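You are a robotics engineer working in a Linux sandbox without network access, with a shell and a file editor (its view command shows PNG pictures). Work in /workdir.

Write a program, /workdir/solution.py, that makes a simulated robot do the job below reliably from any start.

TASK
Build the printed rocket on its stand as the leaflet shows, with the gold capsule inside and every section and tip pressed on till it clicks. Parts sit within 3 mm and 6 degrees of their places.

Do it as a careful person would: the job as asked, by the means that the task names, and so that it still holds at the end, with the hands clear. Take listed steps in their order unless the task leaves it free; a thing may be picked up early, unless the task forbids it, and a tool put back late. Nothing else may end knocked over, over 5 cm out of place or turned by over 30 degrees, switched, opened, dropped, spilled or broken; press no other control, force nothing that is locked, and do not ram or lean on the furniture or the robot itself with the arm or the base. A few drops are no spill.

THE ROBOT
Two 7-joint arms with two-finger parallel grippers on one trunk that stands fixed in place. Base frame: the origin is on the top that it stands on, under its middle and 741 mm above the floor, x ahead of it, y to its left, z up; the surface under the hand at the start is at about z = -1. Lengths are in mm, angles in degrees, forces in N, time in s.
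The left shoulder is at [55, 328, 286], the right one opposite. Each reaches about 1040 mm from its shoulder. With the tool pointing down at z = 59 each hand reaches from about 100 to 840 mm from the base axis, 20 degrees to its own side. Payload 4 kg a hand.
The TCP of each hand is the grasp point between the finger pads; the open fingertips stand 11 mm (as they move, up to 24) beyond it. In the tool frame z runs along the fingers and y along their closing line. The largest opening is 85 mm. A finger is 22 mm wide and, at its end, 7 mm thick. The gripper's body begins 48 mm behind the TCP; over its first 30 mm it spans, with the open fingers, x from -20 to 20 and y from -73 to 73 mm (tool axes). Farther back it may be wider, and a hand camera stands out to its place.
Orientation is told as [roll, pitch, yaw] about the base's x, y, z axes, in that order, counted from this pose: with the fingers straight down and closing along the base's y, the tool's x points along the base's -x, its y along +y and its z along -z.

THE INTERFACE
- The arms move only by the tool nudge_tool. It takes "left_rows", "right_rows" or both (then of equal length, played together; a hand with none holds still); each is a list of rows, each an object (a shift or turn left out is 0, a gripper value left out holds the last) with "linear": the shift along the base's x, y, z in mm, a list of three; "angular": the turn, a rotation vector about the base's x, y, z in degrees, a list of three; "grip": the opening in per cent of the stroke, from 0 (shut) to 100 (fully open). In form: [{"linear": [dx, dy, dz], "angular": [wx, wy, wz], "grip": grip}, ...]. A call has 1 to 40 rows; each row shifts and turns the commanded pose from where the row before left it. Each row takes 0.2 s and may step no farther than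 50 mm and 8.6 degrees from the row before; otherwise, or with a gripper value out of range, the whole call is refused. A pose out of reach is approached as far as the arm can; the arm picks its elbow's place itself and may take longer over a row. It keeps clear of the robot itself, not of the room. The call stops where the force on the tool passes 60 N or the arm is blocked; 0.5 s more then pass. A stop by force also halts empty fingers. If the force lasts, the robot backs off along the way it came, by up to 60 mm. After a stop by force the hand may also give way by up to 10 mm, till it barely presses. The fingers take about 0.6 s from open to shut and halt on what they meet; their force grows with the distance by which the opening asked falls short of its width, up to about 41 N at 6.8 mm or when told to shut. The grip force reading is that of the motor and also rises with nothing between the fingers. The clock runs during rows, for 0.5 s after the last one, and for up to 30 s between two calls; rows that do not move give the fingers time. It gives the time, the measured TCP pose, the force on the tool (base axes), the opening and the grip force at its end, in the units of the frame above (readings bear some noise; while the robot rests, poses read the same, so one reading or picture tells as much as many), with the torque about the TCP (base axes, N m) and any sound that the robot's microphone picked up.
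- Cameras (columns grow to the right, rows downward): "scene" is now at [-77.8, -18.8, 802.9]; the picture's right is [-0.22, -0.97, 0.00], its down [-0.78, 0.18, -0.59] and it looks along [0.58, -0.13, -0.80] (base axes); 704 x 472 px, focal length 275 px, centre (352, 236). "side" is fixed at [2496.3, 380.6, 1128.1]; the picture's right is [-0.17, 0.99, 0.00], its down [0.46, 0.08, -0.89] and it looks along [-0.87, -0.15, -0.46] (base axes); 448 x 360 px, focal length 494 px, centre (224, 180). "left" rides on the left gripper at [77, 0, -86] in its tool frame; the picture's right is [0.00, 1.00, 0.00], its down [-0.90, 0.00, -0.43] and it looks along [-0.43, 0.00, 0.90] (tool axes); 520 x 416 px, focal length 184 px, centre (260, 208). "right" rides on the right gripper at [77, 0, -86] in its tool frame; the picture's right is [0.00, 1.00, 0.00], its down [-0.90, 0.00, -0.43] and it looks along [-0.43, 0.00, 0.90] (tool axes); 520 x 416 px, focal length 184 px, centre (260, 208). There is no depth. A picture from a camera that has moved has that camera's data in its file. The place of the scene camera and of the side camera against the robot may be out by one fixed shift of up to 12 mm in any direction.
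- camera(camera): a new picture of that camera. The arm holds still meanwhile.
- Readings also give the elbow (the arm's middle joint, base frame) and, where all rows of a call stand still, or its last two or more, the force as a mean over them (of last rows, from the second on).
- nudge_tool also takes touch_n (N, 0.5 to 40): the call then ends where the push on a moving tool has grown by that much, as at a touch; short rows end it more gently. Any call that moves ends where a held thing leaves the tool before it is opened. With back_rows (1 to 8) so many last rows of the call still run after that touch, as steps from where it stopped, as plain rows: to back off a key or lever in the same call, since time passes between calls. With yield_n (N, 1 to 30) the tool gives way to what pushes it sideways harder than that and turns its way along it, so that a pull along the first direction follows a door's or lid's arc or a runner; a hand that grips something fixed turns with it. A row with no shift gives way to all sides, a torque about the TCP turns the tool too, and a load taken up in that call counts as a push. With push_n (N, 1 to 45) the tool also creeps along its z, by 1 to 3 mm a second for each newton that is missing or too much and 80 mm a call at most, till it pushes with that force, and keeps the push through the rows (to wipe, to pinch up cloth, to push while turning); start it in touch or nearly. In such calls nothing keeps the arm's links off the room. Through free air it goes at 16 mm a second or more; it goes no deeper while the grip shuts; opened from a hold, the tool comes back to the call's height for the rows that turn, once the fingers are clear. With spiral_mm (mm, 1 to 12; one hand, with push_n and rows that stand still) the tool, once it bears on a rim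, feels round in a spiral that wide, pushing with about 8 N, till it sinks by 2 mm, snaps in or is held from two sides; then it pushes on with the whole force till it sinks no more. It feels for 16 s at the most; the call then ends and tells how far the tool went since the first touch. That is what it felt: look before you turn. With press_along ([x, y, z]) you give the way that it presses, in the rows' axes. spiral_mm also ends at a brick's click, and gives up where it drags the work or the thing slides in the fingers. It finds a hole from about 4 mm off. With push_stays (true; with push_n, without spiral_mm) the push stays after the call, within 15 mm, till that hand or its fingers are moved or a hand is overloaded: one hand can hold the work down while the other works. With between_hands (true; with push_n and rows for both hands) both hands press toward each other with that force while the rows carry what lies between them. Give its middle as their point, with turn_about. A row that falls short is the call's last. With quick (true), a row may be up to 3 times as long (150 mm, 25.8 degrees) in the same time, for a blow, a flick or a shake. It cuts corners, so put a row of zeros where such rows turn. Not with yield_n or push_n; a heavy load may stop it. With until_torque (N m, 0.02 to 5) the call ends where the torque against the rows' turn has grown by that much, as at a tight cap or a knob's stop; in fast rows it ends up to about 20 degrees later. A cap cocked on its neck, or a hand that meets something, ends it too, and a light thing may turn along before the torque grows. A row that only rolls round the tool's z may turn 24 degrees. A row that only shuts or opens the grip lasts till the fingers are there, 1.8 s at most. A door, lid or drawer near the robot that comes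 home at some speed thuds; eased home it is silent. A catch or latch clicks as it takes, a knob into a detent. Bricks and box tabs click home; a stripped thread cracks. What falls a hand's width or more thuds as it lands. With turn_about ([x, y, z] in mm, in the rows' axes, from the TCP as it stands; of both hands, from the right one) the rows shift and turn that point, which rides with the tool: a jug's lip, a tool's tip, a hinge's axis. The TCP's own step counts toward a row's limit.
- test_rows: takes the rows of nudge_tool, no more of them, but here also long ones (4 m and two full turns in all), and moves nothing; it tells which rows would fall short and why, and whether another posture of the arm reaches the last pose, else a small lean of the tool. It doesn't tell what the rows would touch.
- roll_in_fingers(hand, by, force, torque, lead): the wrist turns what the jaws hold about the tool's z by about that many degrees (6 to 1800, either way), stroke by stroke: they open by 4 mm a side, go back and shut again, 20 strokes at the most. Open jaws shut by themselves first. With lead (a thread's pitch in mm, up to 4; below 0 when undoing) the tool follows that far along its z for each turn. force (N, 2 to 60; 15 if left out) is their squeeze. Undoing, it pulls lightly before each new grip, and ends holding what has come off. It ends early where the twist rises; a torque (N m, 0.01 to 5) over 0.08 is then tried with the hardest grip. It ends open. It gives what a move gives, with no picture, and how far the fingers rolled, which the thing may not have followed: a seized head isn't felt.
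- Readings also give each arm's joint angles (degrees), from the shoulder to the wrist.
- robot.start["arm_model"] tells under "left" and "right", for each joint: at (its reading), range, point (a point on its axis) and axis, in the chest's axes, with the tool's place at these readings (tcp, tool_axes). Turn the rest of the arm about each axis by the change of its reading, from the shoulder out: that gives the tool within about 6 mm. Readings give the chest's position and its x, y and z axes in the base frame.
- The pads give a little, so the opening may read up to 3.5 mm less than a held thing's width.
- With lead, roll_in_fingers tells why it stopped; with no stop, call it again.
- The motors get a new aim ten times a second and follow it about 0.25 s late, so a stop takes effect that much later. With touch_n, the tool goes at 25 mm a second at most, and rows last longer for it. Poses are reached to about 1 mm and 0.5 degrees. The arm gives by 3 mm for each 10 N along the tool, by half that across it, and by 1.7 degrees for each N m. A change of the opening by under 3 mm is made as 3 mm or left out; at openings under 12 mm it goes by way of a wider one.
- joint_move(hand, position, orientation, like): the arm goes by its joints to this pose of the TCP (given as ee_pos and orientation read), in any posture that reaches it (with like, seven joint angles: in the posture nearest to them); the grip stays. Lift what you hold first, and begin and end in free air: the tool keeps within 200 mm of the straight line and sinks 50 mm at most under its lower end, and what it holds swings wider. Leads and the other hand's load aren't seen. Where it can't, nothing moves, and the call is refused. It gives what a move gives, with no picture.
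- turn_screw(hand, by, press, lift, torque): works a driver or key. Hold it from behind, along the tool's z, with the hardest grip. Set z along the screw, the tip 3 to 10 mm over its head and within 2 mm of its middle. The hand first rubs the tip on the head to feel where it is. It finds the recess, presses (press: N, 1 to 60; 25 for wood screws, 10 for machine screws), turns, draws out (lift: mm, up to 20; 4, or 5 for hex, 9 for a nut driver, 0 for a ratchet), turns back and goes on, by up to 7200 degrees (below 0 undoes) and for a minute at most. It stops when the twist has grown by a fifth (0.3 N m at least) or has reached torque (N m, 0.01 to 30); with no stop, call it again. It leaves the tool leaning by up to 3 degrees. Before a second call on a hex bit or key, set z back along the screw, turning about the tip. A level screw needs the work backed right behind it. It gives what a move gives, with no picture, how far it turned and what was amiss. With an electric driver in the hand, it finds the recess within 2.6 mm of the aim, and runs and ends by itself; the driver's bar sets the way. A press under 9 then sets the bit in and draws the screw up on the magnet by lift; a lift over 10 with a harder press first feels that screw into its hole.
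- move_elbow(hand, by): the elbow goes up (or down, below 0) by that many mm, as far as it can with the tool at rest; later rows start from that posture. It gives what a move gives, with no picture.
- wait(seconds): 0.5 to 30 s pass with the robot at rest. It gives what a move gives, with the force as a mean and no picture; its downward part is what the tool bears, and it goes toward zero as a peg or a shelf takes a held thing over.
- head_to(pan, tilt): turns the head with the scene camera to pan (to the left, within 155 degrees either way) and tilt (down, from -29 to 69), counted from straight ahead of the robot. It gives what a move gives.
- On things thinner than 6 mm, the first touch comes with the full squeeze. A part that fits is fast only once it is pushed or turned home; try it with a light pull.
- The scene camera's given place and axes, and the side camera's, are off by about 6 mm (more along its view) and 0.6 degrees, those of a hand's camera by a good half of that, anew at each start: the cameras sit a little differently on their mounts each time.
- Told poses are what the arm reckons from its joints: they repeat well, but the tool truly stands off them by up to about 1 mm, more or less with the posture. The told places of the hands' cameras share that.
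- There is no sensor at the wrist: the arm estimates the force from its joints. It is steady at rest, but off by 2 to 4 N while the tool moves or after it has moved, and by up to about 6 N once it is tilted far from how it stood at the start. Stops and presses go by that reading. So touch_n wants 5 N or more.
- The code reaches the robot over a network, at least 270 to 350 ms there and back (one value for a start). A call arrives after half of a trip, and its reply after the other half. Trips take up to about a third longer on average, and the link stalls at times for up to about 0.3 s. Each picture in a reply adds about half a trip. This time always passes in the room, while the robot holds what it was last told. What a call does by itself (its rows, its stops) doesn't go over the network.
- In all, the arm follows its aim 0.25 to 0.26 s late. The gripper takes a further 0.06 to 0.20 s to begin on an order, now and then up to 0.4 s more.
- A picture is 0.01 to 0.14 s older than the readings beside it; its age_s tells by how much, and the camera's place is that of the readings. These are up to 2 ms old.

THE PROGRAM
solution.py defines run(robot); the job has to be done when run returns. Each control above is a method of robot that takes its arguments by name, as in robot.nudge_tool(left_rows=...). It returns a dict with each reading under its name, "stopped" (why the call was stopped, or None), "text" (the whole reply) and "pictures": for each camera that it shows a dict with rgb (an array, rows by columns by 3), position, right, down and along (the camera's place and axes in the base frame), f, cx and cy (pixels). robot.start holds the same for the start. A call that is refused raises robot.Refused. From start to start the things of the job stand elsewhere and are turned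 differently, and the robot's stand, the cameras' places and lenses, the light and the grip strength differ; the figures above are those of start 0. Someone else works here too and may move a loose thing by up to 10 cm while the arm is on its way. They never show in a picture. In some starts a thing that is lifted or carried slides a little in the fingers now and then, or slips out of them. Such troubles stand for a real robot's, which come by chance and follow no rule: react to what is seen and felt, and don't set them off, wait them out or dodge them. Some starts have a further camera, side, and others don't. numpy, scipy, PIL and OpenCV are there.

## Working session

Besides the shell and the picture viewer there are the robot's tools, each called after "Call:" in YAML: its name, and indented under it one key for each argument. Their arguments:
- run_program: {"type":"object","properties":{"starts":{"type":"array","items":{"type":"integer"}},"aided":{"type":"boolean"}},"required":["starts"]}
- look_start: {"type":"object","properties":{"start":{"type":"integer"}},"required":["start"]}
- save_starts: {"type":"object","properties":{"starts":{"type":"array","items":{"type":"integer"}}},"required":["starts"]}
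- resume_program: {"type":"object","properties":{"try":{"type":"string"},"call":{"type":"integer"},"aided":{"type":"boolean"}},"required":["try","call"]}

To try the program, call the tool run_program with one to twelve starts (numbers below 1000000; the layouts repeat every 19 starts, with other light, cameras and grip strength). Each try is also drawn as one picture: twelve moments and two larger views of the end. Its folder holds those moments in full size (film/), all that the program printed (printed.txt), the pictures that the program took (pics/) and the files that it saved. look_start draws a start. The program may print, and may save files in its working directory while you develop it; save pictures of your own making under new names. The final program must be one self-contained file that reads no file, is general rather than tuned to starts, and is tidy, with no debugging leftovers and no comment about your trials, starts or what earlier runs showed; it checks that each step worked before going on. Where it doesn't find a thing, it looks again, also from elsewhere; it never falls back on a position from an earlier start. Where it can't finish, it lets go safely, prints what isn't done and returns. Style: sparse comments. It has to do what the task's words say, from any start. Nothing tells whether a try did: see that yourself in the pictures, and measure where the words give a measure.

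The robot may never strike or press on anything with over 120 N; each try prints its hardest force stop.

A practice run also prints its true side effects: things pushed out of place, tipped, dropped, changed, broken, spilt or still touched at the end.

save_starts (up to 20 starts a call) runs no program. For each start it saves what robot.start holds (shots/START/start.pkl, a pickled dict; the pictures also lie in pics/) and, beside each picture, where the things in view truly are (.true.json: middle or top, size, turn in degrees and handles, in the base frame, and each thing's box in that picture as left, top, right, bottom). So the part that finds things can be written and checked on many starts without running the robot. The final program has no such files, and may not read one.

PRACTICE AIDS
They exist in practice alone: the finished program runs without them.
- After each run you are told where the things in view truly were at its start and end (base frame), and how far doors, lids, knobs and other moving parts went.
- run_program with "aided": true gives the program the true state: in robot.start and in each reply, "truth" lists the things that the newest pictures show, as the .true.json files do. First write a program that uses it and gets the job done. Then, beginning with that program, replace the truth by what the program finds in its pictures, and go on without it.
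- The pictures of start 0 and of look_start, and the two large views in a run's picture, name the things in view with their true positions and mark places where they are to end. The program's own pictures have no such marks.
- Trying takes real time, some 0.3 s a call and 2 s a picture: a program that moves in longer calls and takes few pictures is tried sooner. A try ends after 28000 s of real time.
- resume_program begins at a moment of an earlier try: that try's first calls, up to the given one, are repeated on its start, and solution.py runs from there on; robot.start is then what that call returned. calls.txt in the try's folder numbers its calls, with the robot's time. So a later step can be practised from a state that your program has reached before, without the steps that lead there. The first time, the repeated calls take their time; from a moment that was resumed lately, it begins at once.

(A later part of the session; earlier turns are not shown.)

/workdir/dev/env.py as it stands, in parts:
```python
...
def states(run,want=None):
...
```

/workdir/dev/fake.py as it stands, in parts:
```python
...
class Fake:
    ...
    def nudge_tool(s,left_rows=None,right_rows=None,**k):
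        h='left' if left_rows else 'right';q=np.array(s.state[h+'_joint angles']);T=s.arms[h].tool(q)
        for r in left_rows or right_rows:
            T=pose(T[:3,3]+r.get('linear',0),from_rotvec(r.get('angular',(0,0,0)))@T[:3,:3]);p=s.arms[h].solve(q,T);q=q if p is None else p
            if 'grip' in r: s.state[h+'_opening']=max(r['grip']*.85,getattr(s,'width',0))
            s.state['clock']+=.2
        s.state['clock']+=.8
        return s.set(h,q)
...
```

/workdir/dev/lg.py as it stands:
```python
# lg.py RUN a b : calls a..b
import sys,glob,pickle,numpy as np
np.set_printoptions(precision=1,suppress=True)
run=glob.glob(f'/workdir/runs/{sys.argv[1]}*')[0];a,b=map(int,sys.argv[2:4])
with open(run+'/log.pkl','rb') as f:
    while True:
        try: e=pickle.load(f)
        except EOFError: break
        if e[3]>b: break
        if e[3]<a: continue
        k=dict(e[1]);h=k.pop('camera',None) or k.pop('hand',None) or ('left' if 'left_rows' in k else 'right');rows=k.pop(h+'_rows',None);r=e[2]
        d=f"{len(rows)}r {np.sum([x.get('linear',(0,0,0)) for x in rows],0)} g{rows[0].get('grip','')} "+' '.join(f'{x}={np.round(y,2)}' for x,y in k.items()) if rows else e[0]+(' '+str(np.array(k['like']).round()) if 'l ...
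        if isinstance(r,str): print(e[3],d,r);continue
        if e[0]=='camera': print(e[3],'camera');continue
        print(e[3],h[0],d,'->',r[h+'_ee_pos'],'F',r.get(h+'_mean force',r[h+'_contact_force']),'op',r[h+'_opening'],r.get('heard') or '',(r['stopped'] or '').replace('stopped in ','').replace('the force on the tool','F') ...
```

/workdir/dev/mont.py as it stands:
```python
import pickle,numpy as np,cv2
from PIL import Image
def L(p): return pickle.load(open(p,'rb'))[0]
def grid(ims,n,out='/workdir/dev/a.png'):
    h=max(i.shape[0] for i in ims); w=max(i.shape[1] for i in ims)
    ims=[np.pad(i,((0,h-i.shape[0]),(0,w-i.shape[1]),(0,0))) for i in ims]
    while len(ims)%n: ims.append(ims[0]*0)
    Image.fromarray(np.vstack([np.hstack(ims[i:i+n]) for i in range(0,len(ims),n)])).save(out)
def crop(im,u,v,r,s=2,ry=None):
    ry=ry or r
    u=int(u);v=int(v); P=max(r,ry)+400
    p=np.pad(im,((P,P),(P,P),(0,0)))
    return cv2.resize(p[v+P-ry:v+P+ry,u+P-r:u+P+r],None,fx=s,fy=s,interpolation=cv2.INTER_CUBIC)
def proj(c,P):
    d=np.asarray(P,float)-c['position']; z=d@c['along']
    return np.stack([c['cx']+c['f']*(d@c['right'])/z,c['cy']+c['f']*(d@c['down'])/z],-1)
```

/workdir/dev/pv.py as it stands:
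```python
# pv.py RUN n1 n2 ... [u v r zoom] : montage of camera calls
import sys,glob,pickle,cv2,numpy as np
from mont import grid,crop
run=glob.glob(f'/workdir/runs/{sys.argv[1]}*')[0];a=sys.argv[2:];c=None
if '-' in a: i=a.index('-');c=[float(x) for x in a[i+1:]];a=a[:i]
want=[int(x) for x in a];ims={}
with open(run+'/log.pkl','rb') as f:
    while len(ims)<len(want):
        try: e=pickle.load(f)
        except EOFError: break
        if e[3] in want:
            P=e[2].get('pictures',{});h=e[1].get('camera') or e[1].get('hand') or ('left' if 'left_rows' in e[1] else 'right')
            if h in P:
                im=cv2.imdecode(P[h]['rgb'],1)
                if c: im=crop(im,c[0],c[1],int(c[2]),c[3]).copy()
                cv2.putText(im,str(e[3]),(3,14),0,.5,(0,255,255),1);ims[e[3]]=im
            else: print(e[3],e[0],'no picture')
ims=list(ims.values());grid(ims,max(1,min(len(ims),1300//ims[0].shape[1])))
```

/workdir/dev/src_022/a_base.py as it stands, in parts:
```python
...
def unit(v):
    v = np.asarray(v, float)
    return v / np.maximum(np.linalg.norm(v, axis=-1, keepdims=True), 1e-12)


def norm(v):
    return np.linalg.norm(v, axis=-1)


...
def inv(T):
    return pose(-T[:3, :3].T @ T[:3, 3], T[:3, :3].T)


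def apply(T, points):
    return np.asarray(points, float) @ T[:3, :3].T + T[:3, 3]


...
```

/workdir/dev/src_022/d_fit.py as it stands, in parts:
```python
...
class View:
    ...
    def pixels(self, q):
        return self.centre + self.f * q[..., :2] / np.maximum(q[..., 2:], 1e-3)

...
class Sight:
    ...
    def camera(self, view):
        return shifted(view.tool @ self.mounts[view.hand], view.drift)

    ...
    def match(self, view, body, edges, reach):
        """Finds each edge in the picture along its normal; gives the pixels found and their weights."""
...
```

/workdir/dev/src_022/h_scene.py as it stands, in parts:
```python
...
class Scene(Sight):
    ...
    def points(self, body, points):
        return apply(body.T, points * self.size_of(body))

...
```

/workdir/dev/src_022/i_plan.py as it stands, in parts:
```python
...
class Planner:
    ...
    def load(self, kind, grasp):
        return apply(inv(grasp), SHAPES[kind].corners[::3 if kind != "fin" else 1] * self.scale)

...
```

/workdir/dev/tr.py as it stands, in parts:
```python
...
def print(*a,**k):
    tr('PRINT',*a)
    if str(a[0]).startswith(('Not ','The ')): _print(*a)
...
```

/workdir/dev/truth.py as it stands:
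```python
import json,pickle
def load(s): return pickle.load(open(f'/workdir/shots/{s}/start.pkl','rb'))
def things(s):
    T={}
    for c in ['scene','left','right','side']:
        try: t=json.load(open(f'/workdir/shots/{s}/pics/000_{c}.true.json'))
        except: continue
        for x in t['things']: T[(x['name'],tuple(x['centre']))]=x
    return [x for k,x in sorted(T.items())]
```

View /workdir/dev/a.png

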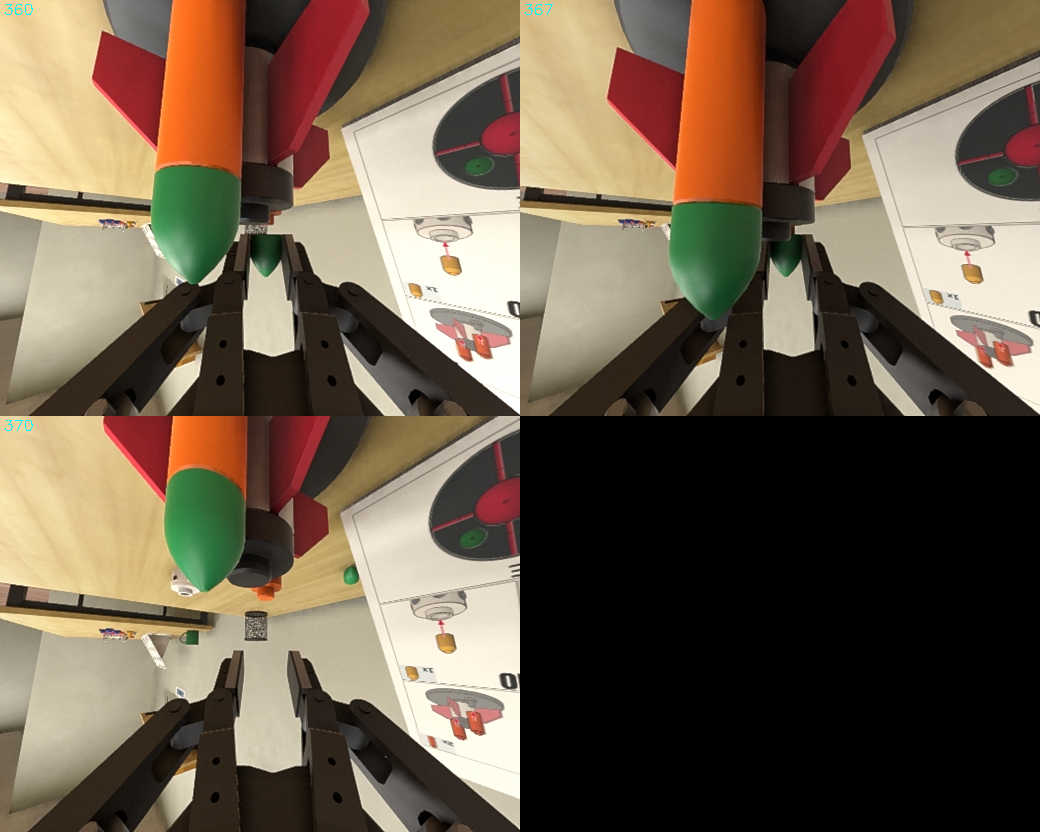

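```bash
cd /workdir/runs && grep "====\|PRINT" 022_start4/trace.txt | tr '\n' ';' | sed 's/add ===========//g'; echo; awk '/=========== tip/{f=1} /=========== tank/{f=0} f' 022_start4/trace.txt | grep -v "sight_rocket\|confirm" | cut -c1-170 | head -70; echo; awk '/=========== nose/{f=1} f' 022_start6/trace.txt | cut -c1-170
```

```text
[26]  tail;[46]  fin;[67]  fin;[88]  fin;[123]  fin;[142]  collar;[180]  booster;[200]  booster;[220]  tip;[232] PRINT   [232] refused joint_move: it found no way there; nothing moved;[232] PRINT   [232] refused joint_move: it found no way there; nothing moved;[248] PRINT tip: the tip is not on its seat;[249]  tip;[270] PRINT   [270] refused joint_move: it found no way there; nothing moved;[278]  tip;[294] PRINT   [294] refused joint_move: it found no way there; nothing moved;[294] PRINT   [294] refused joint_move: it found no way there; nothing moved;[323]  tip;[335] PRINT   [335] refused joint_move: it found no way there; nothing moved;[350] PRINT tip: the tip is not on its seat;[351]  tip;[383]  tip;[409] PRINT tip: the tip is not on its seat;[410]  tip;[447] PRINT   [447] refused joint_move: it found no way there; nothing moved;[449] PRINT   [449] refused joint_move: it found no way there; nothing moved;[449] PRINT   [449] refused joint_move: it found no way there; nothing moved;[458]  tip;[469] PRINT   [469] refused joint_move: it found no way there; nothing moved;[485] PRINT tip: the tip is not on its seat;[486]  tip;[526]  tip;[541]  tip;[558]  tip;[583]  tip;[597] PRINT tip: the tip has turned in the fingers;[608]  tip;[648]  tank;[688]  band;[727]  cabin;[767]  capsule;[787]  nose;[825] PRINT Not done, pressed on without a click: tip;
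[220] add =========== tip
[220] pick tip [ 459.1 -124.9   15.2] yaw -95.0 tilt 114.0 q0.64 left cost 160 lean 59/55 w 23.1
[228]  lower -> short -0.3 off [-0.2 -0. ] at [460.9 -99.   23. ] F [-0.1 -2.6  4.2] op 35.6 t 453  
[230]  check_held -> False [ 6.6 -0.1 26.8] ax [-47.   -0.  -32.8] score 0.66/0.66
[231]  pick -> True at [461.1 -99.  111.4] F [ 0.3 -0.6  0.3] op 22.7 t 458  
[232] PRINT   [232] refused joint_move: it found no way there; nothing moved
[232] PRINT   [232] refused joint_move: it found no way there; nothing moved
[236]  check_held -> False [ 6.6 -0.1 26.8] ax [-47.   -0.  -32.7] score 0.83/0.83
[238]  check_held -> False [ 6.6 -0.1 26.7] ax [-47.   -0.  -32.8] score 0.77/0.77
[240]  lower -> short 2.4 off [ 0.3 -0.4] at [575.2 105.6 114.8] F [-2.1  0.3  3. ] op 22.7 t 476  stopped in row 5 (left hand): the force on the too
[244]  push -> 12 sunk 0.9 at [574.7 106.4 113.9] F [-0.6  0.   3.2] op 22.7 t 483  
[245]  check_held -> False [ 6.7 -0.1 26.8] ax [-47.   -0.  -32.8] score 0.74/0.74
[248] PRINT tip: the tip is not on its seat
[248] recover 
[249] add =========== tip
[249] search 
[260]  inspect -> True tip [457.4  71.2  15.1] yaw 96.1 tilt 114.0 q0.74 | tip [606.2 117.7  99.7] yaw -166.8 tilt 87.2 q0.71
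[260] stage 
[260] pick tip [606.2 117.7  99.7] yaw -166.8 tilt 87.2 q0.71 left cost 95 lean 15/14 w 23.1
[266]  lower -> short 0.4 off [ 0.1 -0. ] at [607.1 123.2 122.1] F [-1.1 -2.4  4.6] op 31.6 t 537  
[268]  check_held -> False [ 8.6 -0.  21.4] ax [-56.4  -0.    9.9] score 0.48/0.48
[269] TRUTH held err [0.  0.1 0.3] tilt 87/91 booster tip
[269]  pick -> True at [606.8 123.2 144. ] F [ 0.9 -1.   2.2] op 22.4 t 541  
[269] set_down 
[270] PRINT   [270] refused joint_move: it found no way there; nothing moved
[274]  check_held -> False [ 8.6 -0.  21.4] ax [-56.4  -0.    9.9] score 0.55/0.55
[275] TRUTH held err [ 0.4 -0.   0.5] tilt 114/118 booster tip
[276]  lower -> short 4.2 off [-0.5  0.1] at [174.9 104.9  35.1] F [0.8 0.  1.8] op 22.4 t 561  stopped in row 9 (left hand): the force on the too
[278] add =========== tip
[278] pick tip [457.4  71.2  15.1] yaw 96.1 tilt 114.0 q0.74 right cost 171 lean 59/55 w 23.1
[290]  lower -> short -0.1 off [0.1 0. ] at [460.3  45.8  23.1] F [ 1.8 -2.1  0.1] op 34.7 t 600  
[292]  check_held -> False [ 6.8 -0.2 26.9] ax [-46.9  -0.1 -32.9] score 0.72/0.72
[293]  pick -> True at [459.9  46.3 111.5] F [ 2.  -1.6 -1.3] op 22.7 t 604  
[294] PRINT   [294] refused joint_move: it found no way there; nothing moved
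[294] PRINT   [294] refused joint_move: it found no way there; nothing moved
[298]  check_held -> False [ 6.8 -0.2 26.9] ax [-47.   -0.  -32.8] score 0.66/0.66
[300]  check_held -> False [ 6.8 -0.2 26.9] ax [-47.   -0.1 -32.8] score 0.72/0.72
[302]  lower -> short 1.9 off [0.8 0.4] at [569.7 123.5 113.9] F [-0.2 -0.4  3. ] op 22.7 t 622  
[306]  push -> 12 sunk 2.1 at [569.3 123.3 111.8] F [0.1 0.5 0.1] op 22.7 t 628  
[307]  check_held -> False [ 6.7 -0.2 26.9] ax [-47.   -0.1 -32.8] score 0.73/0.73
[310]  verify -> [0.2 0.  4.3] 0.81
[310] press 
[316]  lower -> short 3.9 off [0.7 0.7] at [584.2 118.2 140.6] F [ 1.3 -1.3  0.3] op 7.3 t 646  stopped in row 8 (right hand): the force on the to
[320] HEARD snap [-0.3, -0.4, 16.2]
[321]  push -> 44 sunk 5.0 at [584.1 118.  135.6] F [ 2.2 -0.7  1.3] op 8.4 t 655  
[323] add =========== tip
[323] pick tip [163.6 111.6  15.2] yaw 150.0 tilt 114.0 q0.00 right cost 164 lean 59/55 w 23.1
[330]  lower -> short -0.1 off [-0.2  0.2] at [185.7 101.3  23.1] F [ 2.8 -2.1 -2.6] op 34.7 t 673  
[332]  check_held -> False [ 6.8 -0.  26.6] ax [-46.9  -0.  -32.9] score 0.67/0.67
[333]  pick -> True at [185.  100.4 110.6] F [ 0.9 -2.6 -0.6] op 22.7 t 678  
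[335] PRINT   [335] refused joint_move: it found no way there; nothing moved
[338]  check_held -> False [ 6.7 -0.1 26.6] ax [-47.   -0.  -32.8] score 0.94/0.94
[340]  check_held -> False [ 6.7 -0.1 26.6] ax [-47.   -0.  -32.8] score 0.88/0.88
[342]  lower -> short 2.8 off [0.7 0.4] at [633.5 164.8 114.7] F [-0.2 -1.3  2.7] op 22.7 t 696  
[346]  push -> 12 sunk 1.4 at [632.4 164.3 113.3] F [ 0.  -2.1  0.2] op 22.7 t 703  
[347]  check_held -> False [ 6.8 -0.1 26.6] ax [-47.   -0.  -32.8] score 0.94/0.94
[350] PRINT tip: the tip is not on its seat
[350] recover 
[351] add =========== tip
[351] search 
[363]  inspect -> True tip [685.9 227.6  15.1] yaw 24.4 tilt 114.0 q0.78
[363] stage 
[363] pick tip [685.9 227.6  15.1] yaw 24.4 tilt 114.0 q0.78 left cost 76 lean 1/1 w 23.1
[372]  lower -> short 0.1 off [0.5 0.2] at [680.7 225.3  27.9] F [-1.1  0.4  3.5] op 35.3 t 769  
[374]  check_held -> False [ 5.4 -0.1 12.9] ax [-52.   -0.   24.2] score 0.49/0.49
[375]  pick -> True at [680.1 225.5 116. ] F [ 0.5 -1.5  0.3] op 22.4 t 774  
[375] set_down 
[378]  check_held -> False [ 5.3 -0.1 12.8] ax [-52.   -0.   24.2] score 0.66/0.66
[380]  lower -> short 2.9 off [0.  0.1] at [436.9 -79.   28. ] F [-1.6 -0.8  6.9] op 22.4 t 783  
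[383] add =========== tip

[487] add =========== nose
[487] stage 
[487] pick nose [675.6  11.1  19.1] yaw 173.0 tilt 92.0 q0.64 right cost 15 lean 5/5 w 44.1
[491]  confirm -> True nose [676.6  11.1  19.1] yaw 172.9 tilt 92.0 q0.75
[493]  confirm -> True nose [677.1  11.2  18.9] yaw 172.6 tilt 92.0 q0.69
[494]  lower -> short 0.2 off [ 0. -0.] at [686.3  10.   33.1] F [-1.3  0.5 -0.1] op 55.9 t 970  
[496]  check_held -> False [-10.8  -0.1  13.9] ax [56.8 -0.1  7.6] score 0.59/0.59
[497]  pick -> True at [686.2   9.2 122.2] F [-1.2  0.5 -1. ] op 43.9 t 975  
[497] set_down 
[500]  check_held -> True [-12.2   0.1  15.3] ax [56.8  0.2  7.8] score 0.86/0.54
[502]  check_held -> False [-12.2   0.1  15.3] ax [56.8  0.2  7.8] score 0.84/0.84
[504]  lower -> short 1.0 off [0.2 0.7] at [ 475.2 -202.9   33.7] F [ 0.  -0.4  2.9] op 43.9 t 987  
[506] add =========== nose
[506] pick nose [ 465.9 -208.9   19.2] yaw 30.0 tilt 92.0 q0.00 right cost 103 lean 32/60 w 44.1
[510]  confirm -> True nose [ 465.9 -208.3   19.2] yaw 29.8 tilt 92.0 q0.79
[512]  confirm -> True nose [ 465.9 -208.3   19.1] yaw 29.9 tilt 92.0 q0.78
[513]  lower -> short -0.2 off [-0.2  0.2] at [ 484.4 -197.4   29.6] F [ 0.1 -0.4  0.2] op 56.4 t 1010  
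[515]  check_held -> False [12.5  0.1 20.6] ax [-49.8  -0.  -28.4] score 0.71/0.71
[516] TRUTH held err [-1.2  0.5  1. ] tilt 92/92 nose cone
[516]  pick -> True at [ 484.9 -197.3  118.4] F [-0.4  1.1  0.6] op 43.9 t 1014  
[519]  check_held -> False [12.3  0.  20.6] ax [-49.7   0.  -28.4] score 0.87/0.87
[519]  sight_rocket -> 0.57 drift [-0.1  0.1 -0.3] stand [568.7 -44.6] 57.3 own [-0.2  0.2] -0.0
[521]  check_held -> False [12.4  0.  20.6] ax [-49.7   0.1 -28.4] score 0.84/0.84
[521]  sight_rocket -> 0.59 drift [ 0.   0.1 -1. ] stand [568.6 -45. ] 57.2 own [-0.2  0.4] -0.0
[523]  lower -> short 3.8 off [0.7 0. ] at [571.6 -56.2 186.7] F [-1.1 -0.2  1.2] op 43.9 t 1031  stopped in row 14 (right hand): the force on the t
[525]  check_held -> False [12.4 -0.  20.6] ax [-49.7   0.1 -28.5] score 0.83/0.83
[525]  sight_rocket -> 0.58 drift [-0.  -0.  -0.5] stand [568.8 -44.9] 57.1 own [-0.2  0.3] 0.0
[527]  lower -> short 0.2 off [ 0.3 -0.2] at [571.4 -56.3 182.6] F [ 1.4 -0.5 -0.6] op 43.9 t 1039  
[528]  lower -> short 4.3 off [ 0.5 -0.3] at [571.6 -56.4 180.2] F [ 1.1 -0.3  2.3] op 43.9 t 1040  stopped in row 4 (right hand): the force on the to
[534]  push -> 20 sunk 0.1 at [571.5 -56.2 180.1] F [ 0.7 -2.2  2.9] op 43.9 t 1050  
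[537]  sight_rocket -> 0.56 drift [ 0.  -0.1 -0. ] stand [568.6 -44.3] 57.1 own [-0.1  0.2] -0.0
[537]  verify -> [-0.2  0.2  2. ] 0.76
[537] press 
[541]  sight_rocket -> 0.59 drift [0.1 0.  0.1] stand [568.4 -44.3] 57.8 own [0.1 0.2] -0.0
[543]  lower -> short 9.9 off [ 0.5 -0.4] at [568.9 -44.6 236.8] F [-1.7  0.7  0. ] op 15.6 t 1067  stopped in row 5 (right hand): the force on the to
[552]  push -> 44 sunk 19.1 at [568.6 -44.3 217.7] F [-0.4 -0.4  3.3] op 20.7 t 1084  stopped in row 5 (right hand): the held thing left
[554] HEARD thud, thud [0.0, 0.5, -0.1]
[554] press 
[557]  sight_rocket -> 0.58 drift [ 0.1 -0.1  0.1] stand [568. -44.] 58.1 own [ 0. -0.] 0.0
[559]  lower -> short 0.2 off [0.1 0. ] at [568.  -44.  227.1] F [-0.2  0.6  0.4] op 16.1 t 1096  
[560]  lower -> short -0.5 off [ 0.2 -0.1] at [568.1 -44.1 220.4] F [-1.1 -0.7  1. ] op 16.1 t 1098  
[573]   REVIEW stand [ 0.2 -0.2  0.1] 0.6 seen 331 score 0.68
[573]   REVIEW tail [-0.3 -0.5  0.9] 0.3 seen 300 score 0.61
[573]   REVIEW fin [-0.5  0.2  1.1] 5.5 seen 173 score 0.65
[573]   REVIEW fin [-0.9  0.1 -1. ] 0.7 seen 132 score 0.59
[573]   REVIEW fin [-0.2 -0.1 -0.3] 0.6 seen 281 score 0.70
[573]   REVIEW fin [ 0.5 -0.3  0. ] 0.3 seen 92 score 0.64
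[573]   REVIEW collar [-0.3 -0.6  1.1] 0.4 seen 163 score 0.52
[573]   REVIEW booster [ 0.6 -0.5  0.5] 0.4 seen 115 score 0.51
[573]   REVIEW booster [ 0.2 -0.3  0.6] 0.2 seen 238 score 0.66
[573]   REVIEW tip [-0.1 -0.5  0.3] 0.5 seen 97 score 0.64
[573]   REVIEW tip [ 1.3 -0.3 -0.5] 0.6 seen 44 score 0.75
[573]   REVIEW tank [ 0.  -0.8  0.6] 1.1 seen 226 score 0.54
[573]   REVIEW band [-0.4 -0.8  0.4] 0.8 seen 193 score 0.52
[573]   REVIEW cabin [-0.4 -0.3  0.7] 0.3 seen 226 score 0.61
[573]   REVIEW capsule [0. 0. 0.] 0.0 seen 0 score 0.00
[573]   REVIEW nose [-0.2 -0.8  0.4] 0.8 seen 224 score 0.28
[577] PRINT Not done, pressed on without a click: nose
[577] cpu 99
```

```bash
cd /workdir/dev && python3 lg.py 022_start6 526 555 100; python3 pv.py 022_start6 541 543 546 549 551 553 - 260 250 100 2
```

```text
526 r 4r [ 0.2  0.1 -0.5] g  -> [571.2, -56.3, 206.3] F [0.38, -0.71, 0.73] op 43.9  
527 r 14r [  0.   0. -24.] g touch_n=6 -> [571.4, -56.3, 182.6] F [1.4, -0.5, -0.6] op 43.9  
528 r 4r [ 0.   0.  -6.5] g touch_n=6 -> [571.6, -56.4, 180.2] F [1.1, -0.3, 2.3] op 43.9  row 4 (right hand): F changed by as much as was asked; the commanded pose now lies on the row's line
529 r 4r [ 0.   0.1 -1.3] g  -> [571.7, -56.7, 180.1] F [0.88, -0.49, 4.08] op 43.9  
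530 r 4r [-0.3  0.3 -2.6] g  -> [571.9, -56.6, 180.0] F [-0.09, -1.36, 9.03] op 43.9  
531 r 4r [-0.6 -0.1 -2.7] g  -> [571.4, -56.7, 179.9] F [-0.18, -1.84, 12.44] op 43.9  
532 r 5r [-0.3 -0.3 -3.3] g  -> [571.4, -56.6, 179.8] F [-0.65, -2.34, 18.15] op 43.9  
533 r 4r [-0.1 -0.5 -1.1] g  -> [571.5, -56.3, 179.8] F [-1.29, -3.5, 19.91] op 43.9  
534 r 3r [ 1.2  0.7 10.6] g  -> [571.5, -56.2, 180.1] F [0.7, -2.2, 2.9] op 43.9  
535 r 1r [0 0 0] g61.05882352941177  -> [571.4, -56.1, 179.8] F [0.72, -1.62, 1.55] op 52.9  
536 r 6r [ 0.   0.  61.7] g  -> [571.4, -56.6, 241.3] F [0.0, -0.4, -0.8] op 52.9  
537 camera
538 r 1r [0 0 0] g18.823529411764707  -> [571.4, -56.6, 240.9] F [0.02, -0.46, -0.8] op 15.6  
539 r joint_move [  9.  43.   0.  69. -41.  85. -73.] -> [535.0, -44.3, 252.0] F [0.8, -0.5, -0.3] op 15.6  
540 r joint_move [  29.   41.    0.   60.   -0.   79. -104.] -> [568.9, -44.6, 236.5] F [-1.3, 0.3, 2.1] op 15.6  
541 camera
542 r 4r [-0.2  0.1  5.4] g  -> [568.4, -44.5, 241.2] F [-0.77, -0.17, -1.2] op 15.6  
543 r 8r [  0.   0. -14.] g touch_n=6 -> [568.9, -44.6, 236.8] F [-1.7, 0.7, 0.0] op 15.6  row 5 (right hand): F changed by as much as was asked; the commanded pose now lies on the row's line
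544 r 4r [-0.7  0.3 -2.7] g  -> [567.5, -44.4, 236.1] F [-0.2, 0.32, 2.6] op 15.6  
545 r 5r [ 0.6 -0.3 -4.5] g  -> [569.4, -43.8, 236.0] F [-1.08, 1.43, 9.77] op 15.6  
546 r 5r [-1.1 -0.1 -4.1] g  -> [569.2, -44.0, 235.9] F [0.09, 0.19, 12.83] op 15.6  
547 r 5r [-0.7 -0.7 -5.7] g  -> [570.1, -43.7, 235.5] F [0.92, -1.21, 19.49] op 16.1  
548 r 5r [-0.9 -1.6 -5.5] g  -> [568.4, -45.7, 226.1] F [-0.15, -0.87, 22.54] op 17.2  
549 r 6r [-0.3 -0.1 -7.2] g  -> [566.9, -45.9, 218.8] F [-1.63, -0.71, 16.22] op 19.1  
550 r 8r [ -0.6  -0.3 -13.8] g  -> [569.1, -45.1, 216.6] F [-1.65, -0.04, 32.56] op 22.3  
551 r 5r [-1.1  0.1 -5.4] g  -> [568.9, -45.1, 215.8] F [-1.24, -0.12, 37.08] op 23.2  
552 r 6r [ 4.8  2.3 27.8] g  -> [568.6, -44.3, 217.7] F [-0.4, -0.4, 3.3] op 20.7  row 5 (right hand): the held thing left the tool; the commanded pose is now the measured one
553 r 1r [0 0 0] g33.76470588235294  -> [568.0, -43.3, 223.3] F [-1.0, -0.6, 3.91] op 29.7  
554 r 4r [ 0.   0.  33.1] g  -> [568.3, -44.8, 248.8] F [0.0, 0.5, -0.1] op 28.8 thud, thud 
555 r 1r [0 0 0] g18.823529411764707  -> [568.4, -44.7, 249.1] F [0.26, 0.3, 0.28] op 16.1  
543 nudge_tool no picture
546 nudge_tool no picture
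549 nudge_tool no picture
551 nudge_tool no picture
553 nudge_tool no picture
```

View /workdir/dev/a.png

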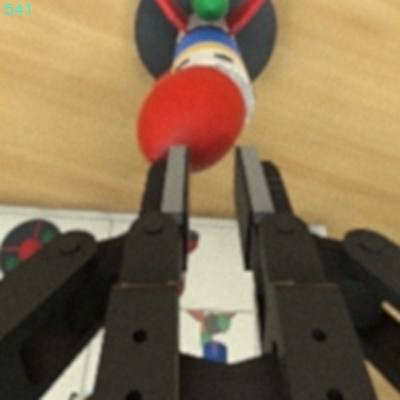

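```bash
cd /workdir/dev && cat > /workdir/solution.py <<'EOF'
import numpy as np, cv2
def run(robot):
    h='right'
    def st(r,lab):
        c=robot.camera(camera=h)
        t=c.get('truth');t=t['things'] if isinstance(t,dict) else t
        print(lab,r[h+'_ee_pos'],r.get(h+'_mean force',r[h+'_contact_force']),r[h+'_opening'],r[h+'_gripper_force'],[(x['name'][-3:],x['centre'],x['tilt']) for x in t if 'booster' in x['name'] and x['centre'][1]>90])
    st(robot.start,'start')
    st(robot.wait(seconds=1),'wait')
    for g in (18,21,24,27,31):
        st(robot.nudge_tool(right_rows=[{'grip':g/.85},{},{}]),g)
    for k in range(3):
        st(robot.nudge_tool(right_rows=[{'linear':[0,0,3]},{}]),'up')
EOF
```

```text
(no output)
```

Call:
resume_program:
  try: "022_start0"
  call: 366
  aided: true

```text
start 0: the program ran to its end; ended at 747 s after 19 calls; force stops 0; side effects: none; picture: runs/023_start0/film.png
truly, at the start (base frame, mm): rocket stand middle [695.0, 85.0, 19.0], turned 10.0 degrees; tail section middle [522.0, -209.0, 30.0], turned -65.0 degrees; fin middle [230.0, -78.0, 27.0], turned -16.0 degrees; fin middle [240.0, -41.0, 27.0], turned -16.0 degrees; fin middle [251.0, -4.0, 27.0], turned -16.0 degrees; fin middle [261.0, 34.0, 27.0], turned -16.0 degrees; capsule middle [674.0, -162.0, 12.0], turned 90.0 degrees; booster middle [626.0, -226.0, 36.0], turned 107.0 degrees; booster middle [781.0, -78.0, 36.0], turned 169.0 degrees; collar middle [351.0, 100.0, 10.0], turned -167.0 degrees; tank section middle [599.0, -101.0, 23.0], turned 53.0 degrees; band middle [849.0, 145.0, 10.0], turned 7.0 degrees; cabin section middle [947.0, 133.0, 17.0], turned -56.0 degrees; nose cone middle [530.0, 30.0, 21.0], turned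 5.0 degrees; booster tip middle [477.0, -127.0, 9.0], turned 41.0 degrees; booster tip middle [379.0, -140.0, 9.0], turned -89.0 degrees
truly, at the end (base frame, mm): rocket stand middle [695.0, 85.0, 19.0], turned 10.0 degrees; tail section middle [695.0, 85.0, 54.0], turned -170.0 degrees; fin middle [656.0, 78.0, 52.0], turned -170.0 degrees; fin middle [702.0, 46.0, 52.0], turned -80.0 degrees; fin middle [689.0, 124.0, 52.0], turned 100.0 degrees; fin middle [734.0, 92.0, 52.0], turned 10.0 degrees; capsule middle [674.0, -162.0, 12.0], turned 90.0 degrees; booster middle [671.0, 51.0, 60.0], turned -77.0 degrees; booster middle [719.0, 119.0, 60.0], turned -156.0 degrees; collar middle [695.0, 85.0, 88.0], turned 173.0 degrees; tank section middle [599.0, -101.0, 23.0], turned 53.0 degrees; band middle [849.0, 145.0, 10.0], turned 7.0 degrees; cabin section middle [947.0, 133.0, 17.0], turned -56.0 degrees; nose cone middle [530.0, 30.0, 21.0], turned 5.0 degrees; booster tip middle [768.0, 208.0, 13.0], turned 117.0 degrees; booster tip middle [671.0, 51.0, 104.0], turned -151.0 degrees
start [705.7, 106.6, 115.4] [2.4, 0.8, 2.3] 23.2 40.3 [('ter', [719.0, 119.0, 60.0], 1), ('tip', [719.0, 119.0, 111.0], 1)]
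wait [705.7, 107.0, 115.6] [2.51, 0.95, 1.45] 23.2 40.3 [('ter', [719.0, 119.0, 60.0], 1), ('tip', [719.0, 119.0, 112.0], 1)]
18 [705.7, 107.0, 115.6] [2.47, 0.92, 1.49] 23.2 25.6 [('ter', [719.0, 119.0, 60.0], 1), ('tip', [719.0, 119.0, 112.0], 1)]
21 [705.7, 106.9, 115.6] [2.44, 0.95, 1.48] 23.2 20.6 [('ter', [719.0, 119.0, 60.0], 1), ('tip', [719.0, 119.0, 112.0], 1)]
24 [705.7, 106.9, 115.5] [2.43, 0.99, 1.34] 23.6 0.0 [('ter', [719.0, 119.0, 60.0], 0), ('tip', [768.0, 208.0, 13.0], 0)]
27 [705.7, 106.9, 115.5] [2.46, 1.05, 1.31] 27.6 0.0 [('ter', [719.0, 119.0, 60.0], 0), ('tip', [768.0, 208.0, 13.0], 0)]
31 [705.7, 106.8, 115.4] [2.45, 1.06, 1.32] 31.6 0.0 [('ter', [719.0, 119.0, 60.0], 0), ('tip', [768.0, 208.0, 13.0], 0)]
up [705.8, 106.8, 118.9] [3.1, 0.8, 0.6] 31.6 0.0 [('ter', [719.0, 119.0, 60.0], 0), ('tip', [768.0, 208.0, 13.0], 0)]
up [705.6, 106.7, 121.7] [2.5, 0.5, 1.0] 31.6 0.0 [('ter', [719.0, 119.0, 60.0], 0), ('tip', [768.0, 208.0, 13.0], 0)]
up [705.5, 106.6, 124.6] [2.4, 0.8, 1.0] 31.6 0.0 [('ter', [719.0, 119.0, 60.0], 0), ('tip', [768.0, 208.0, 13.0], 0)]
```

```bash
cd /workdir/dev && cat > /workdir/solution.py <<'EOF'
import numpy as np, cv2
def run(robot):
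    h='right'
    def tz():
        c=robot.camera(camera=h)
        t=c.get('truth');t=t['things'] if isinstance(t,dict) else t
        return [(x['centre'][2]-104,x['tilt']) for x in t if 'tip' in x['name'] and x['centre'][1]>90][0]
    P=lambda r:np.array(r[h+'_ee_pos'])
    F=lambda r:np.array(r.get(h+'_mean force',r[h+'_contact_force']))
    r=robot.nudge_tool(right_rows=[{},{},{}]);p0=P(r);print(p0,tz())
    at=np.zeros(3)
    def go(p,n=1):
        nonlocal at
        d=(np.array(p)-at)/n;at=np.array(p,float)
        return robot.nudge_tool(right_rows=[{'linear':d.tolist()}]*n+[{},{},{}])
    for dy in (-1.4,-.7,0,.7,1.4):
        out=[]
        for dx in (-1.4,-.7,0,.7,1.4):
            r=go((dx,dy,0),2);f0=F(r);a=P(r)-p0
            r=go((dx,dy,-9),6);z,t=tz()
            out.append('(%4.1f %4.1f) z%4.1f F%4.1f T%d/%d'%(a[0],a[1],(P(r)-p0)[2],(F(r)-f0)[2],z,t))
            go((dx,dy,0),3)
        print(' | '.join(out))
EOF
```

```text
(no output)
```

Call:
resume_program:
  try: "022_start0"
  call: 361
  aided: true

```text
start 0: the program ran to its end; ended at 893 s after 102 calls; force stops 0; side effects: rk tip0 is still touched; picture: runs/024_start0/film.png
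truly, at the start (base frame, mm): rocket stand middle [695.0, 85.0, 19.0], turned 10.0 degrees; tail section middle [522.0, -209.0, 30.0], turned -65.0 degrees; fin middle [230.0, -78.0, 27.0], turned -16.0 degrees; fin middle [240.0, -41.0, 27.0], turned -16.0 degrees; fin middle [251.0, -4.0, 27.0], turned -16.0 degrees; fin middle [261.0, 34.0, 27.0], turned -16.0 degrees; capsule middle [674.0, -162.0, 12.0], turned 90.0 degrees; booster middle [626.0, -226.0, 36.0], turned 107.0 degrees; booster middle [781.0, -78.0, 36.0], turned 169.0 degrees; collar middle [351.0, 100.0, 10.0], turned -167.0 degrees; tank section middle [599.0, -101.0, 23.0], turned 53.0 degrees; band middle [849.0, 145.0, 10.0], turned 7.0 degrees; cabin section middle [947.0, 133.0, 17.0], turned -56.0 degrees; nose cone middle [530.0, 30.0, 21.0], turned 5.0 degrees; booster tip middle [477.0, -127.0, 9.0], turned 41.0 degrees; booster tip middle [379.0, -140.0, 9.0], turned -89.0 degrees
truly, at the end (base frame, mm): rocket stand middle [695.0, 85.0, 19.0], turned 10.0 degrees; tail section middle [695.0, 85.0, 54.0], turned -170.0 degrees; fin middle [656.0, 78.0, 52.0], turned -170.0 degrees; fin middle [702.0, 46.0, 52.0], turned -80.0 degrees; fin middle [689.0, 124.0, 52.0], turned 100.0 degrees; fin middle [734.0, 92.0, 52.0], turned 10.0 degrees; capsule middle [674.0, -162.0, 12.0], turned 90.0 degrees; booster middle [671.0, 51.0, 60.0], turned -77.0 degrees; booster middle [719.0, 119.0, 60.0], turned -156.0 degrees; collar middle [695.0, 85.0, 88.0], turned 173.0 degrees; tank section middle [599.0, -101.0, 23.0], turned 53.0 degrees; band middle [849.0, 145.0, 10.0], turned 7.0 degrees; cabin section middle [947.0, 133.0, 17.0], turned -56.0 degrees; nose cone middle [530.0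, 30.0, 21.0], turned 5.0 degrees; booster tip middle [718.0, 120.0, 118.0], turned -152.0 degrees; booster tip middle [671.0, 51.0, 104.0], turned -151.0 degrees
[704.8 106.5 122.6] (14.0, 1)
(-0.9 -0.8) z-6.8 F 1.9 T7/1 | ( 0.2 -1.4) z-6.6 F 6.1 T8/1 | ( 0.6 -1.7) z-6.6 F 3.7 T8/1 | ( 0.1 -1.5) z-6.6 F 3.8 T8/1 | ( 1.2 -0.7) z-6.6 F 6.1 T8/1
(-0.8 -0.8) z-6.7 F 5.0 T8/1 | (-0.5 -1.1) z-6.4 F 3.8 T8/2 | ( 0.3 -0.7) z-6.5 F 5.2 T8/2 | ( 0.6 -0.8) z-6.2 F 5.3 T8/2 | ( 1.4 -0.8) z-6.2 F 4.5 T8/2
(-1.9 -0.2) z-6.5 F 3.3 T8/2 | (-1.8 -0.3) z-6.3 F 3.7 T8/2 | (-0.4 -0.2) z-6.6 F 5.2 T8/2 | ( 0.4 -0.3) z-6.7 F 2.9 T8/2 | ( 0.4  0.1) z-6.3 F 4.2 T8/2
(-2.1  0.5) z-6.3 F 5.1 T8/2 | (-1.4  0.4) z-6.7 F 3.8 T7/2 | (-0.7  0.6) z-6.8 F 5.5 T7/2 | ( 0.0  0.7) z-6.4 F 3.6 T8/2 | ( 0.3  0.4) z-6.5 F 4.5 T8/2
(-2.2  0.9) z-6.2 F 4.4 T8/2 | (-1.6  0.9) z-6.6 F 3.0 T8/2 | (-1.9  1.1) z-6.9 F 4.7 T7/2 | (-0.9  1.1) z-6.3 F 6.9 T8/2 | ( 0.2  1.1) z-6.4 F 4.6 T8/2
```

```bash
cd /workdir/dev && cat > tips.py <<'EOF'
import sys,glob,pickle,re,numpy as np
for run in sys.argv[1:]:
    d='/workdir/runs/'+run;L=open(d+'/trace.txt').read().split('\n')
    marks=[(int(re.match(r'\[(\d+)',l)[1]),l.split()[-1]) for l in L if '=====' in l]
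    a=min(n for n,k in marks if k=='tip');b=min([n for n,k in marks if k=='tank']+[9999])
    out=[];last=None
    with open(d+'/log.pkl','rb') as f:
        while True:
            try: e=pickle.load(f)
            except EOFError: break
            if not a<=e[3]<=b or isinstance(e[2],str): continue
            if e[0]=='camera':
                t=e[2]['truth'];t=t['things'] if isinstance(t,dict) else t
                bo=[x for x in t if x['name']=='booster']
                for x in t:
                    for y in bo:
                        if x['name']=='booster tip' and np.hypot(*(np.array(x['centre'])-y['centre'])[:2])<5:
                            z=x['foot_top_z'][0]-y['foot_top_z'][1]
                            if -5.5<z<3: out.append(f'<{e[3]} T{z:.0f} t{x["tilt"]}>')
                continue
            h='left' if 'left_rows' in e[1] else 'right'
            if 'touch_n' in e[1] and e[2][h+'_ee_pos'][2]>70: last=e[2][h+'_ee_pos'][2];out.append(f'\n[{e[3]}] z{last:.0f}')
            elif last and h+'_mean force' in e[2] and abs(e[2][h+'_ee_pos'][2]-last)<9 and e[2][h+'_ee_pos'][2]<last+1: out.append('%.1f/%.0f%s'%(last-e[2][h+'_ee_pos'][2],e[2][h+'_mean force'][2],'*' if e[2].get('heard') else ''))
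    print(run,' '.join(out))
EOF
python3 tips.py 021_start0 021_start1 021_start3 021_start5 022_start0 022_start2 022_start4 022_start6
```

```text
021_start0 
[280] z112 0.0/8 0.2/10 0.4/5 <286 T-1 t3> <290 T-1 t3> 
[292] z145 0.5/8 1.0/11 1.9/16 3.4/24 7.7/26* 
[337] z118 0.1/7 0.3/9 0.5/3*
021_start1 
[228] z111 0.1/4 0.1/5 0.3/0 <234 T-1 t0> <238 T-1 t0> 
[240] z145 0.3/5 0.7/8 2.7/14 3.3/20 7.7/23* 
[266] z118 0.0/3 0.5/5 0.8/-0 <272 T-2 t1> <276 T-2 t1> 
[278] z145 0.1/3 0.9/6 3.1/13 7.4/13*
021_start3 
[315] z93 0.0/4 0.3/6 0.4/1 <321 T-2 t0> <325 T-2 t0> 
[327] z125 0.1/5 1.3/9 3.1/12 5.9/19* 
[350] z99 -0.1/3 0.0/7 0.2/4 <356 T-2 t1> <360 T-2 t1> 
[362] z126 0.2/5 1.0/9 2.4/14 3.5/21 7.0/24*
021_start5 
[216] z103 0.1/2 <219 T-2 t1> <223 T-2 t1> 
[225] z136 0.8/6 1.6/9 3.2/14 6.1/17* 
[268] z104 0.0/4 0.0/4 0.0/2 <274 T-1 t0> <278 T-1 t0> 
[280] z136 0.5/5 1.0/9 2.4/13 3.4/18 6.8/22*
022_start0 
[287] z112 0.1/8 1.0/11 1.3/14 <292 T-2 t0> 1.4/3 <295 T-2 t0> <300 T-2 t0> 
[302] z144 0.1/7 0.4/11 0.6/15 1.2/21 5.5/26* 2.2/2 
[362] z118 0.2/8 1.3/11 1.6/13 <367 T-1 t0> 1.6/4
022_start2 
[231] z99 0.5/7 1.6/11 2.0/12 <236 T-3 t0> 2.1/2 <239 T-3 t0> <243 T-3 t0> 
[245] z122 -0.1/8 0.4/13 1.8/18 4.7/20* 5.4/2 4.8/2 
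[298] z98 0.3/6 1.2/9 1.6/10 <303 T-3 t1> 1.7/2 <306 T-4 t2> <310 T-4 t2> 
[312] z123 0.3/6 1.4/11 4.5/14* 4.2/1
022_start4 
[240] z115 0.0/5 0.7/10 0.9/11 <245 T-2 t1> 1.0/2 
[266] z122 -0.3/5 1.7/0 
[302] z114 0.5/3 1.3/8 2.1/9 <307 T-3 t0> 2.1/-1 <310 T-3 t0> <314 T-3 t0> 
[316] z141 0.2/4 0.6/8 1.6/11 5.4/16* 6.1/1 
[342] z115 0.3/4 1.2/8 1.5/10 <347 T-2 t0> 1.6/-1 3.9/2 
[401] z115 0.1/5 0.9/9 1.0/13 <406 T-2 t1> 1.0/2 1.5/2 
[477] z115 -0.1/6 0.9/11 1.1/13 <482 T-3 t0> 1.1/4 2.9/2 4.3/2 2.1/2 2.3/2 
[624] z120 0.4/9 0.9/12 1.1/14 <629 T-3 t0> 1.1/3 
[637] z133 
[638] z129 -0.1/3 
[645] z133 
[646] z128 -0.2/4
022_start6 
[275] z102 0.5/7 0.9/10 1.9/11 <280 T-4 t1> 2.1/0 <283 T-4 t0> <287 T-4 t0> 
[289] z130 1.4/13* -0.5/2 
[331] z106 0.4/5 1.1/9 1.4/10 <336 T-3 t1> 1.5/1 <339 T-3 t1> <343 T-3 t1> 
[345] z132 0.2/5 0.7/10 2.0/14 5.9/18* 5.7/-1
```

```bash
cd /workdir/dev && cat > x2.py <<'EOF'
exec(open('/workdir/dev/env.py').read())
C=[];D=[]
for run in ['021_start1','021_start3','021_start5','022_start0','022_start2','022_start4','022_start6']:
    for n,S,v in states(run):
        cam=S.camera(v)
        for b in S.built+S.loose:
            if b.kind=='booster' and not any(t.kind=='tip' and norm((t.p-b.p)[:2])<5 for t in S.built):
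                p=S.points(b,(0,0,65));q=apply(inv(cam),p);uv=v.pixels(q)
                if q[2]>15 and (uv>30).all() and (uv<v.size-30).all(): r=int(14*v.f/q[2]);C.append((q[2],run,n,cv2.resize(crop(v.rgb,uv[0],uv[1],r,1),(300,300),interpolation=cv2.INTER_CUBIC)))
            if b.kind=='tip' and b in S.loose:
                p=b.p;q=apply(inv(cam),p);uv=v.pixels(q)
                if q[2]>15 and (uv>30).all() and (uv<v.size-30).all() and unit(cam[:3,3]-p)@b.axis<-0.7: r=int(14*v.f/q[2]);D.append((q[2],run,n,cv2.resize(crop(v.rgb,uv[0],uv[1],r,1),(300,300),interpolation=cv2.INTER_CUBIC)))
        C=sorted(C,key=lambda c:c[0])[:4];D=sorted(D,key=lambda c:c[0])[:4]
print([c[:3] for c in C+D]);grid([c[3] for c in C+D],4)
EOF
python3 x2.py
```

```text
Traceback (most recent call last):
  File "/workdir/dev/x2.py", line 8, in <module>
    p=S.points(b,(0,0,65));q=apply(inv(cam),p);uv=v.pixels(q)
  File "/workdir/dev/src/h_scene.py", line 24, in points
    return apply(body.T, points * self.size_of(body))
                         ~~~~~~~^~~~~~~~~~~~~~~~~~~~
TypeError: can't multiply sequence by non-int of type 'numpy.float64'
```

View /workdir/dev/a.png

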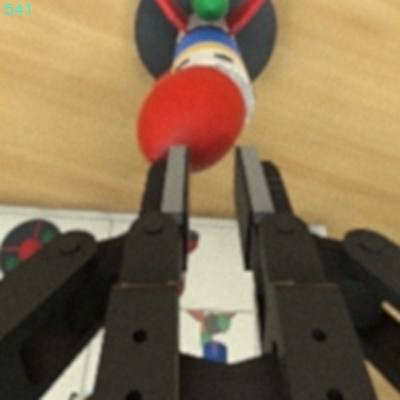

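```bash
cd /workdir/dev && sed -i 's/S.points(b,(0,0,65))/S.points(b,65*Z)/' x2.py && python3 x2.py
```

```text
[(np.float64(83.52852216893532), '022_start4', 567), (np.float64(87.64345709118061), '022_start4', 550), (np.float64(92.91266980647032), '022_start0', 224), (np.float64(96.00625460655428), '022_start2', 218), (np.float64(133.34497493620626), '022_start0', 278), (np.float64(138.2964333268044), '021_start5', 83), (np.float64(140.54406072735986), '022_start2', 128), (np.float64(145.26037914467173), '022_start2', 123)]
```

View /workdir/dev/a.png

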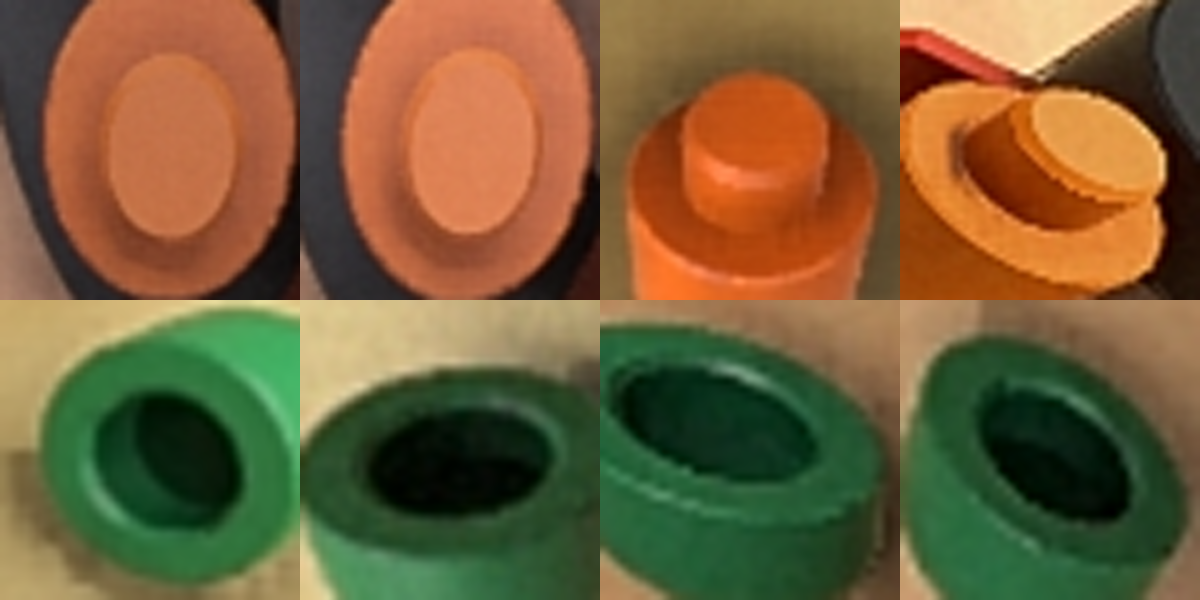

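```bash
cd /workdir/dev && cat > xp.py <<'EOF'
import numpy as np, cv2
np.set_printoptions(precision=1,suppress=True)
class E:
    def __init__(s,robot,h,near):
        s.r,s.h,s.at,s.near=robot,h,np.zeros(3),np.array(near);s.last=s.rows([{},{},{}]);s.p0=s.P();s.f0=s.F();s.p0=s.p0*1
    def rows(s,rows,**k): s.last=s.r.nudge_tool(**{s.h+'_rows':rows},**k);return s.last
    def P(s): return np.array(s.last[s.h+'_ee_pos'])
    def F(s): return np.array(s.last.get(s.h+'_mean force',s.last[s.h+'_contact_force']))
    def T(s):
        t=s.r.camera(camera=s.h).get('truth');t=t['things'] if isinstance(t,dict) else t
        return ' '.join('%s%s/%d'%(x['name'][-3:],np.int32(x['centre']),x['tilt']) for x in t if 'booster' in x['name'] and np.hypot(*(x['centre'][:2]-s.near))<30)
    def go(s,p,n=1):
        d=(np.array(p)-s.at)/n;s.at=np.array(p,float);return s.rows([{'linear':d.tolist()}]*n+[{},{},{}])
    def st(s,t=True): return f"{s.P()-s.p0} F{s.F()-s.f0} {s.last.get('heard') or ''} "+(s.T() if t else '')
EOF
cat xp.py - > /workdir/solution.py <<'EOF'
def run(robot):
    e=E(robot,'right',(719,119));print(e.st())
    for dx,dy in [(3,0),(4.5,0),(3,2.5),(0,3),(-3,2),(-3,-2),(0,-3),(3,-2.5)]:
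        e.go((dx,dy,0),2);e.go((dx,dy,-9),6);print(dx,dy,e.st());e.go((dx,dy,0),3)
    e.go((1,0,0),2);e.go((1,0,-9),6)
    for s in (1,1,1,-1,-1,-1,-1,-1,-1,1,1,1):
        c=np.array([719,119,100])-e.P()
        e.rows([{'angular':[0,0,s*2]}]*4+[{},{},{}],turn_about=c.tolist());print('turn',s,e.st(False))
    for z in (-12,-14,-16,-18,-20):
        e.go((1,0,z),8);print(z,e.st());e.go((1,0,-3),8);print('   up',e.st())
EOF
```

```text
(no output)
```

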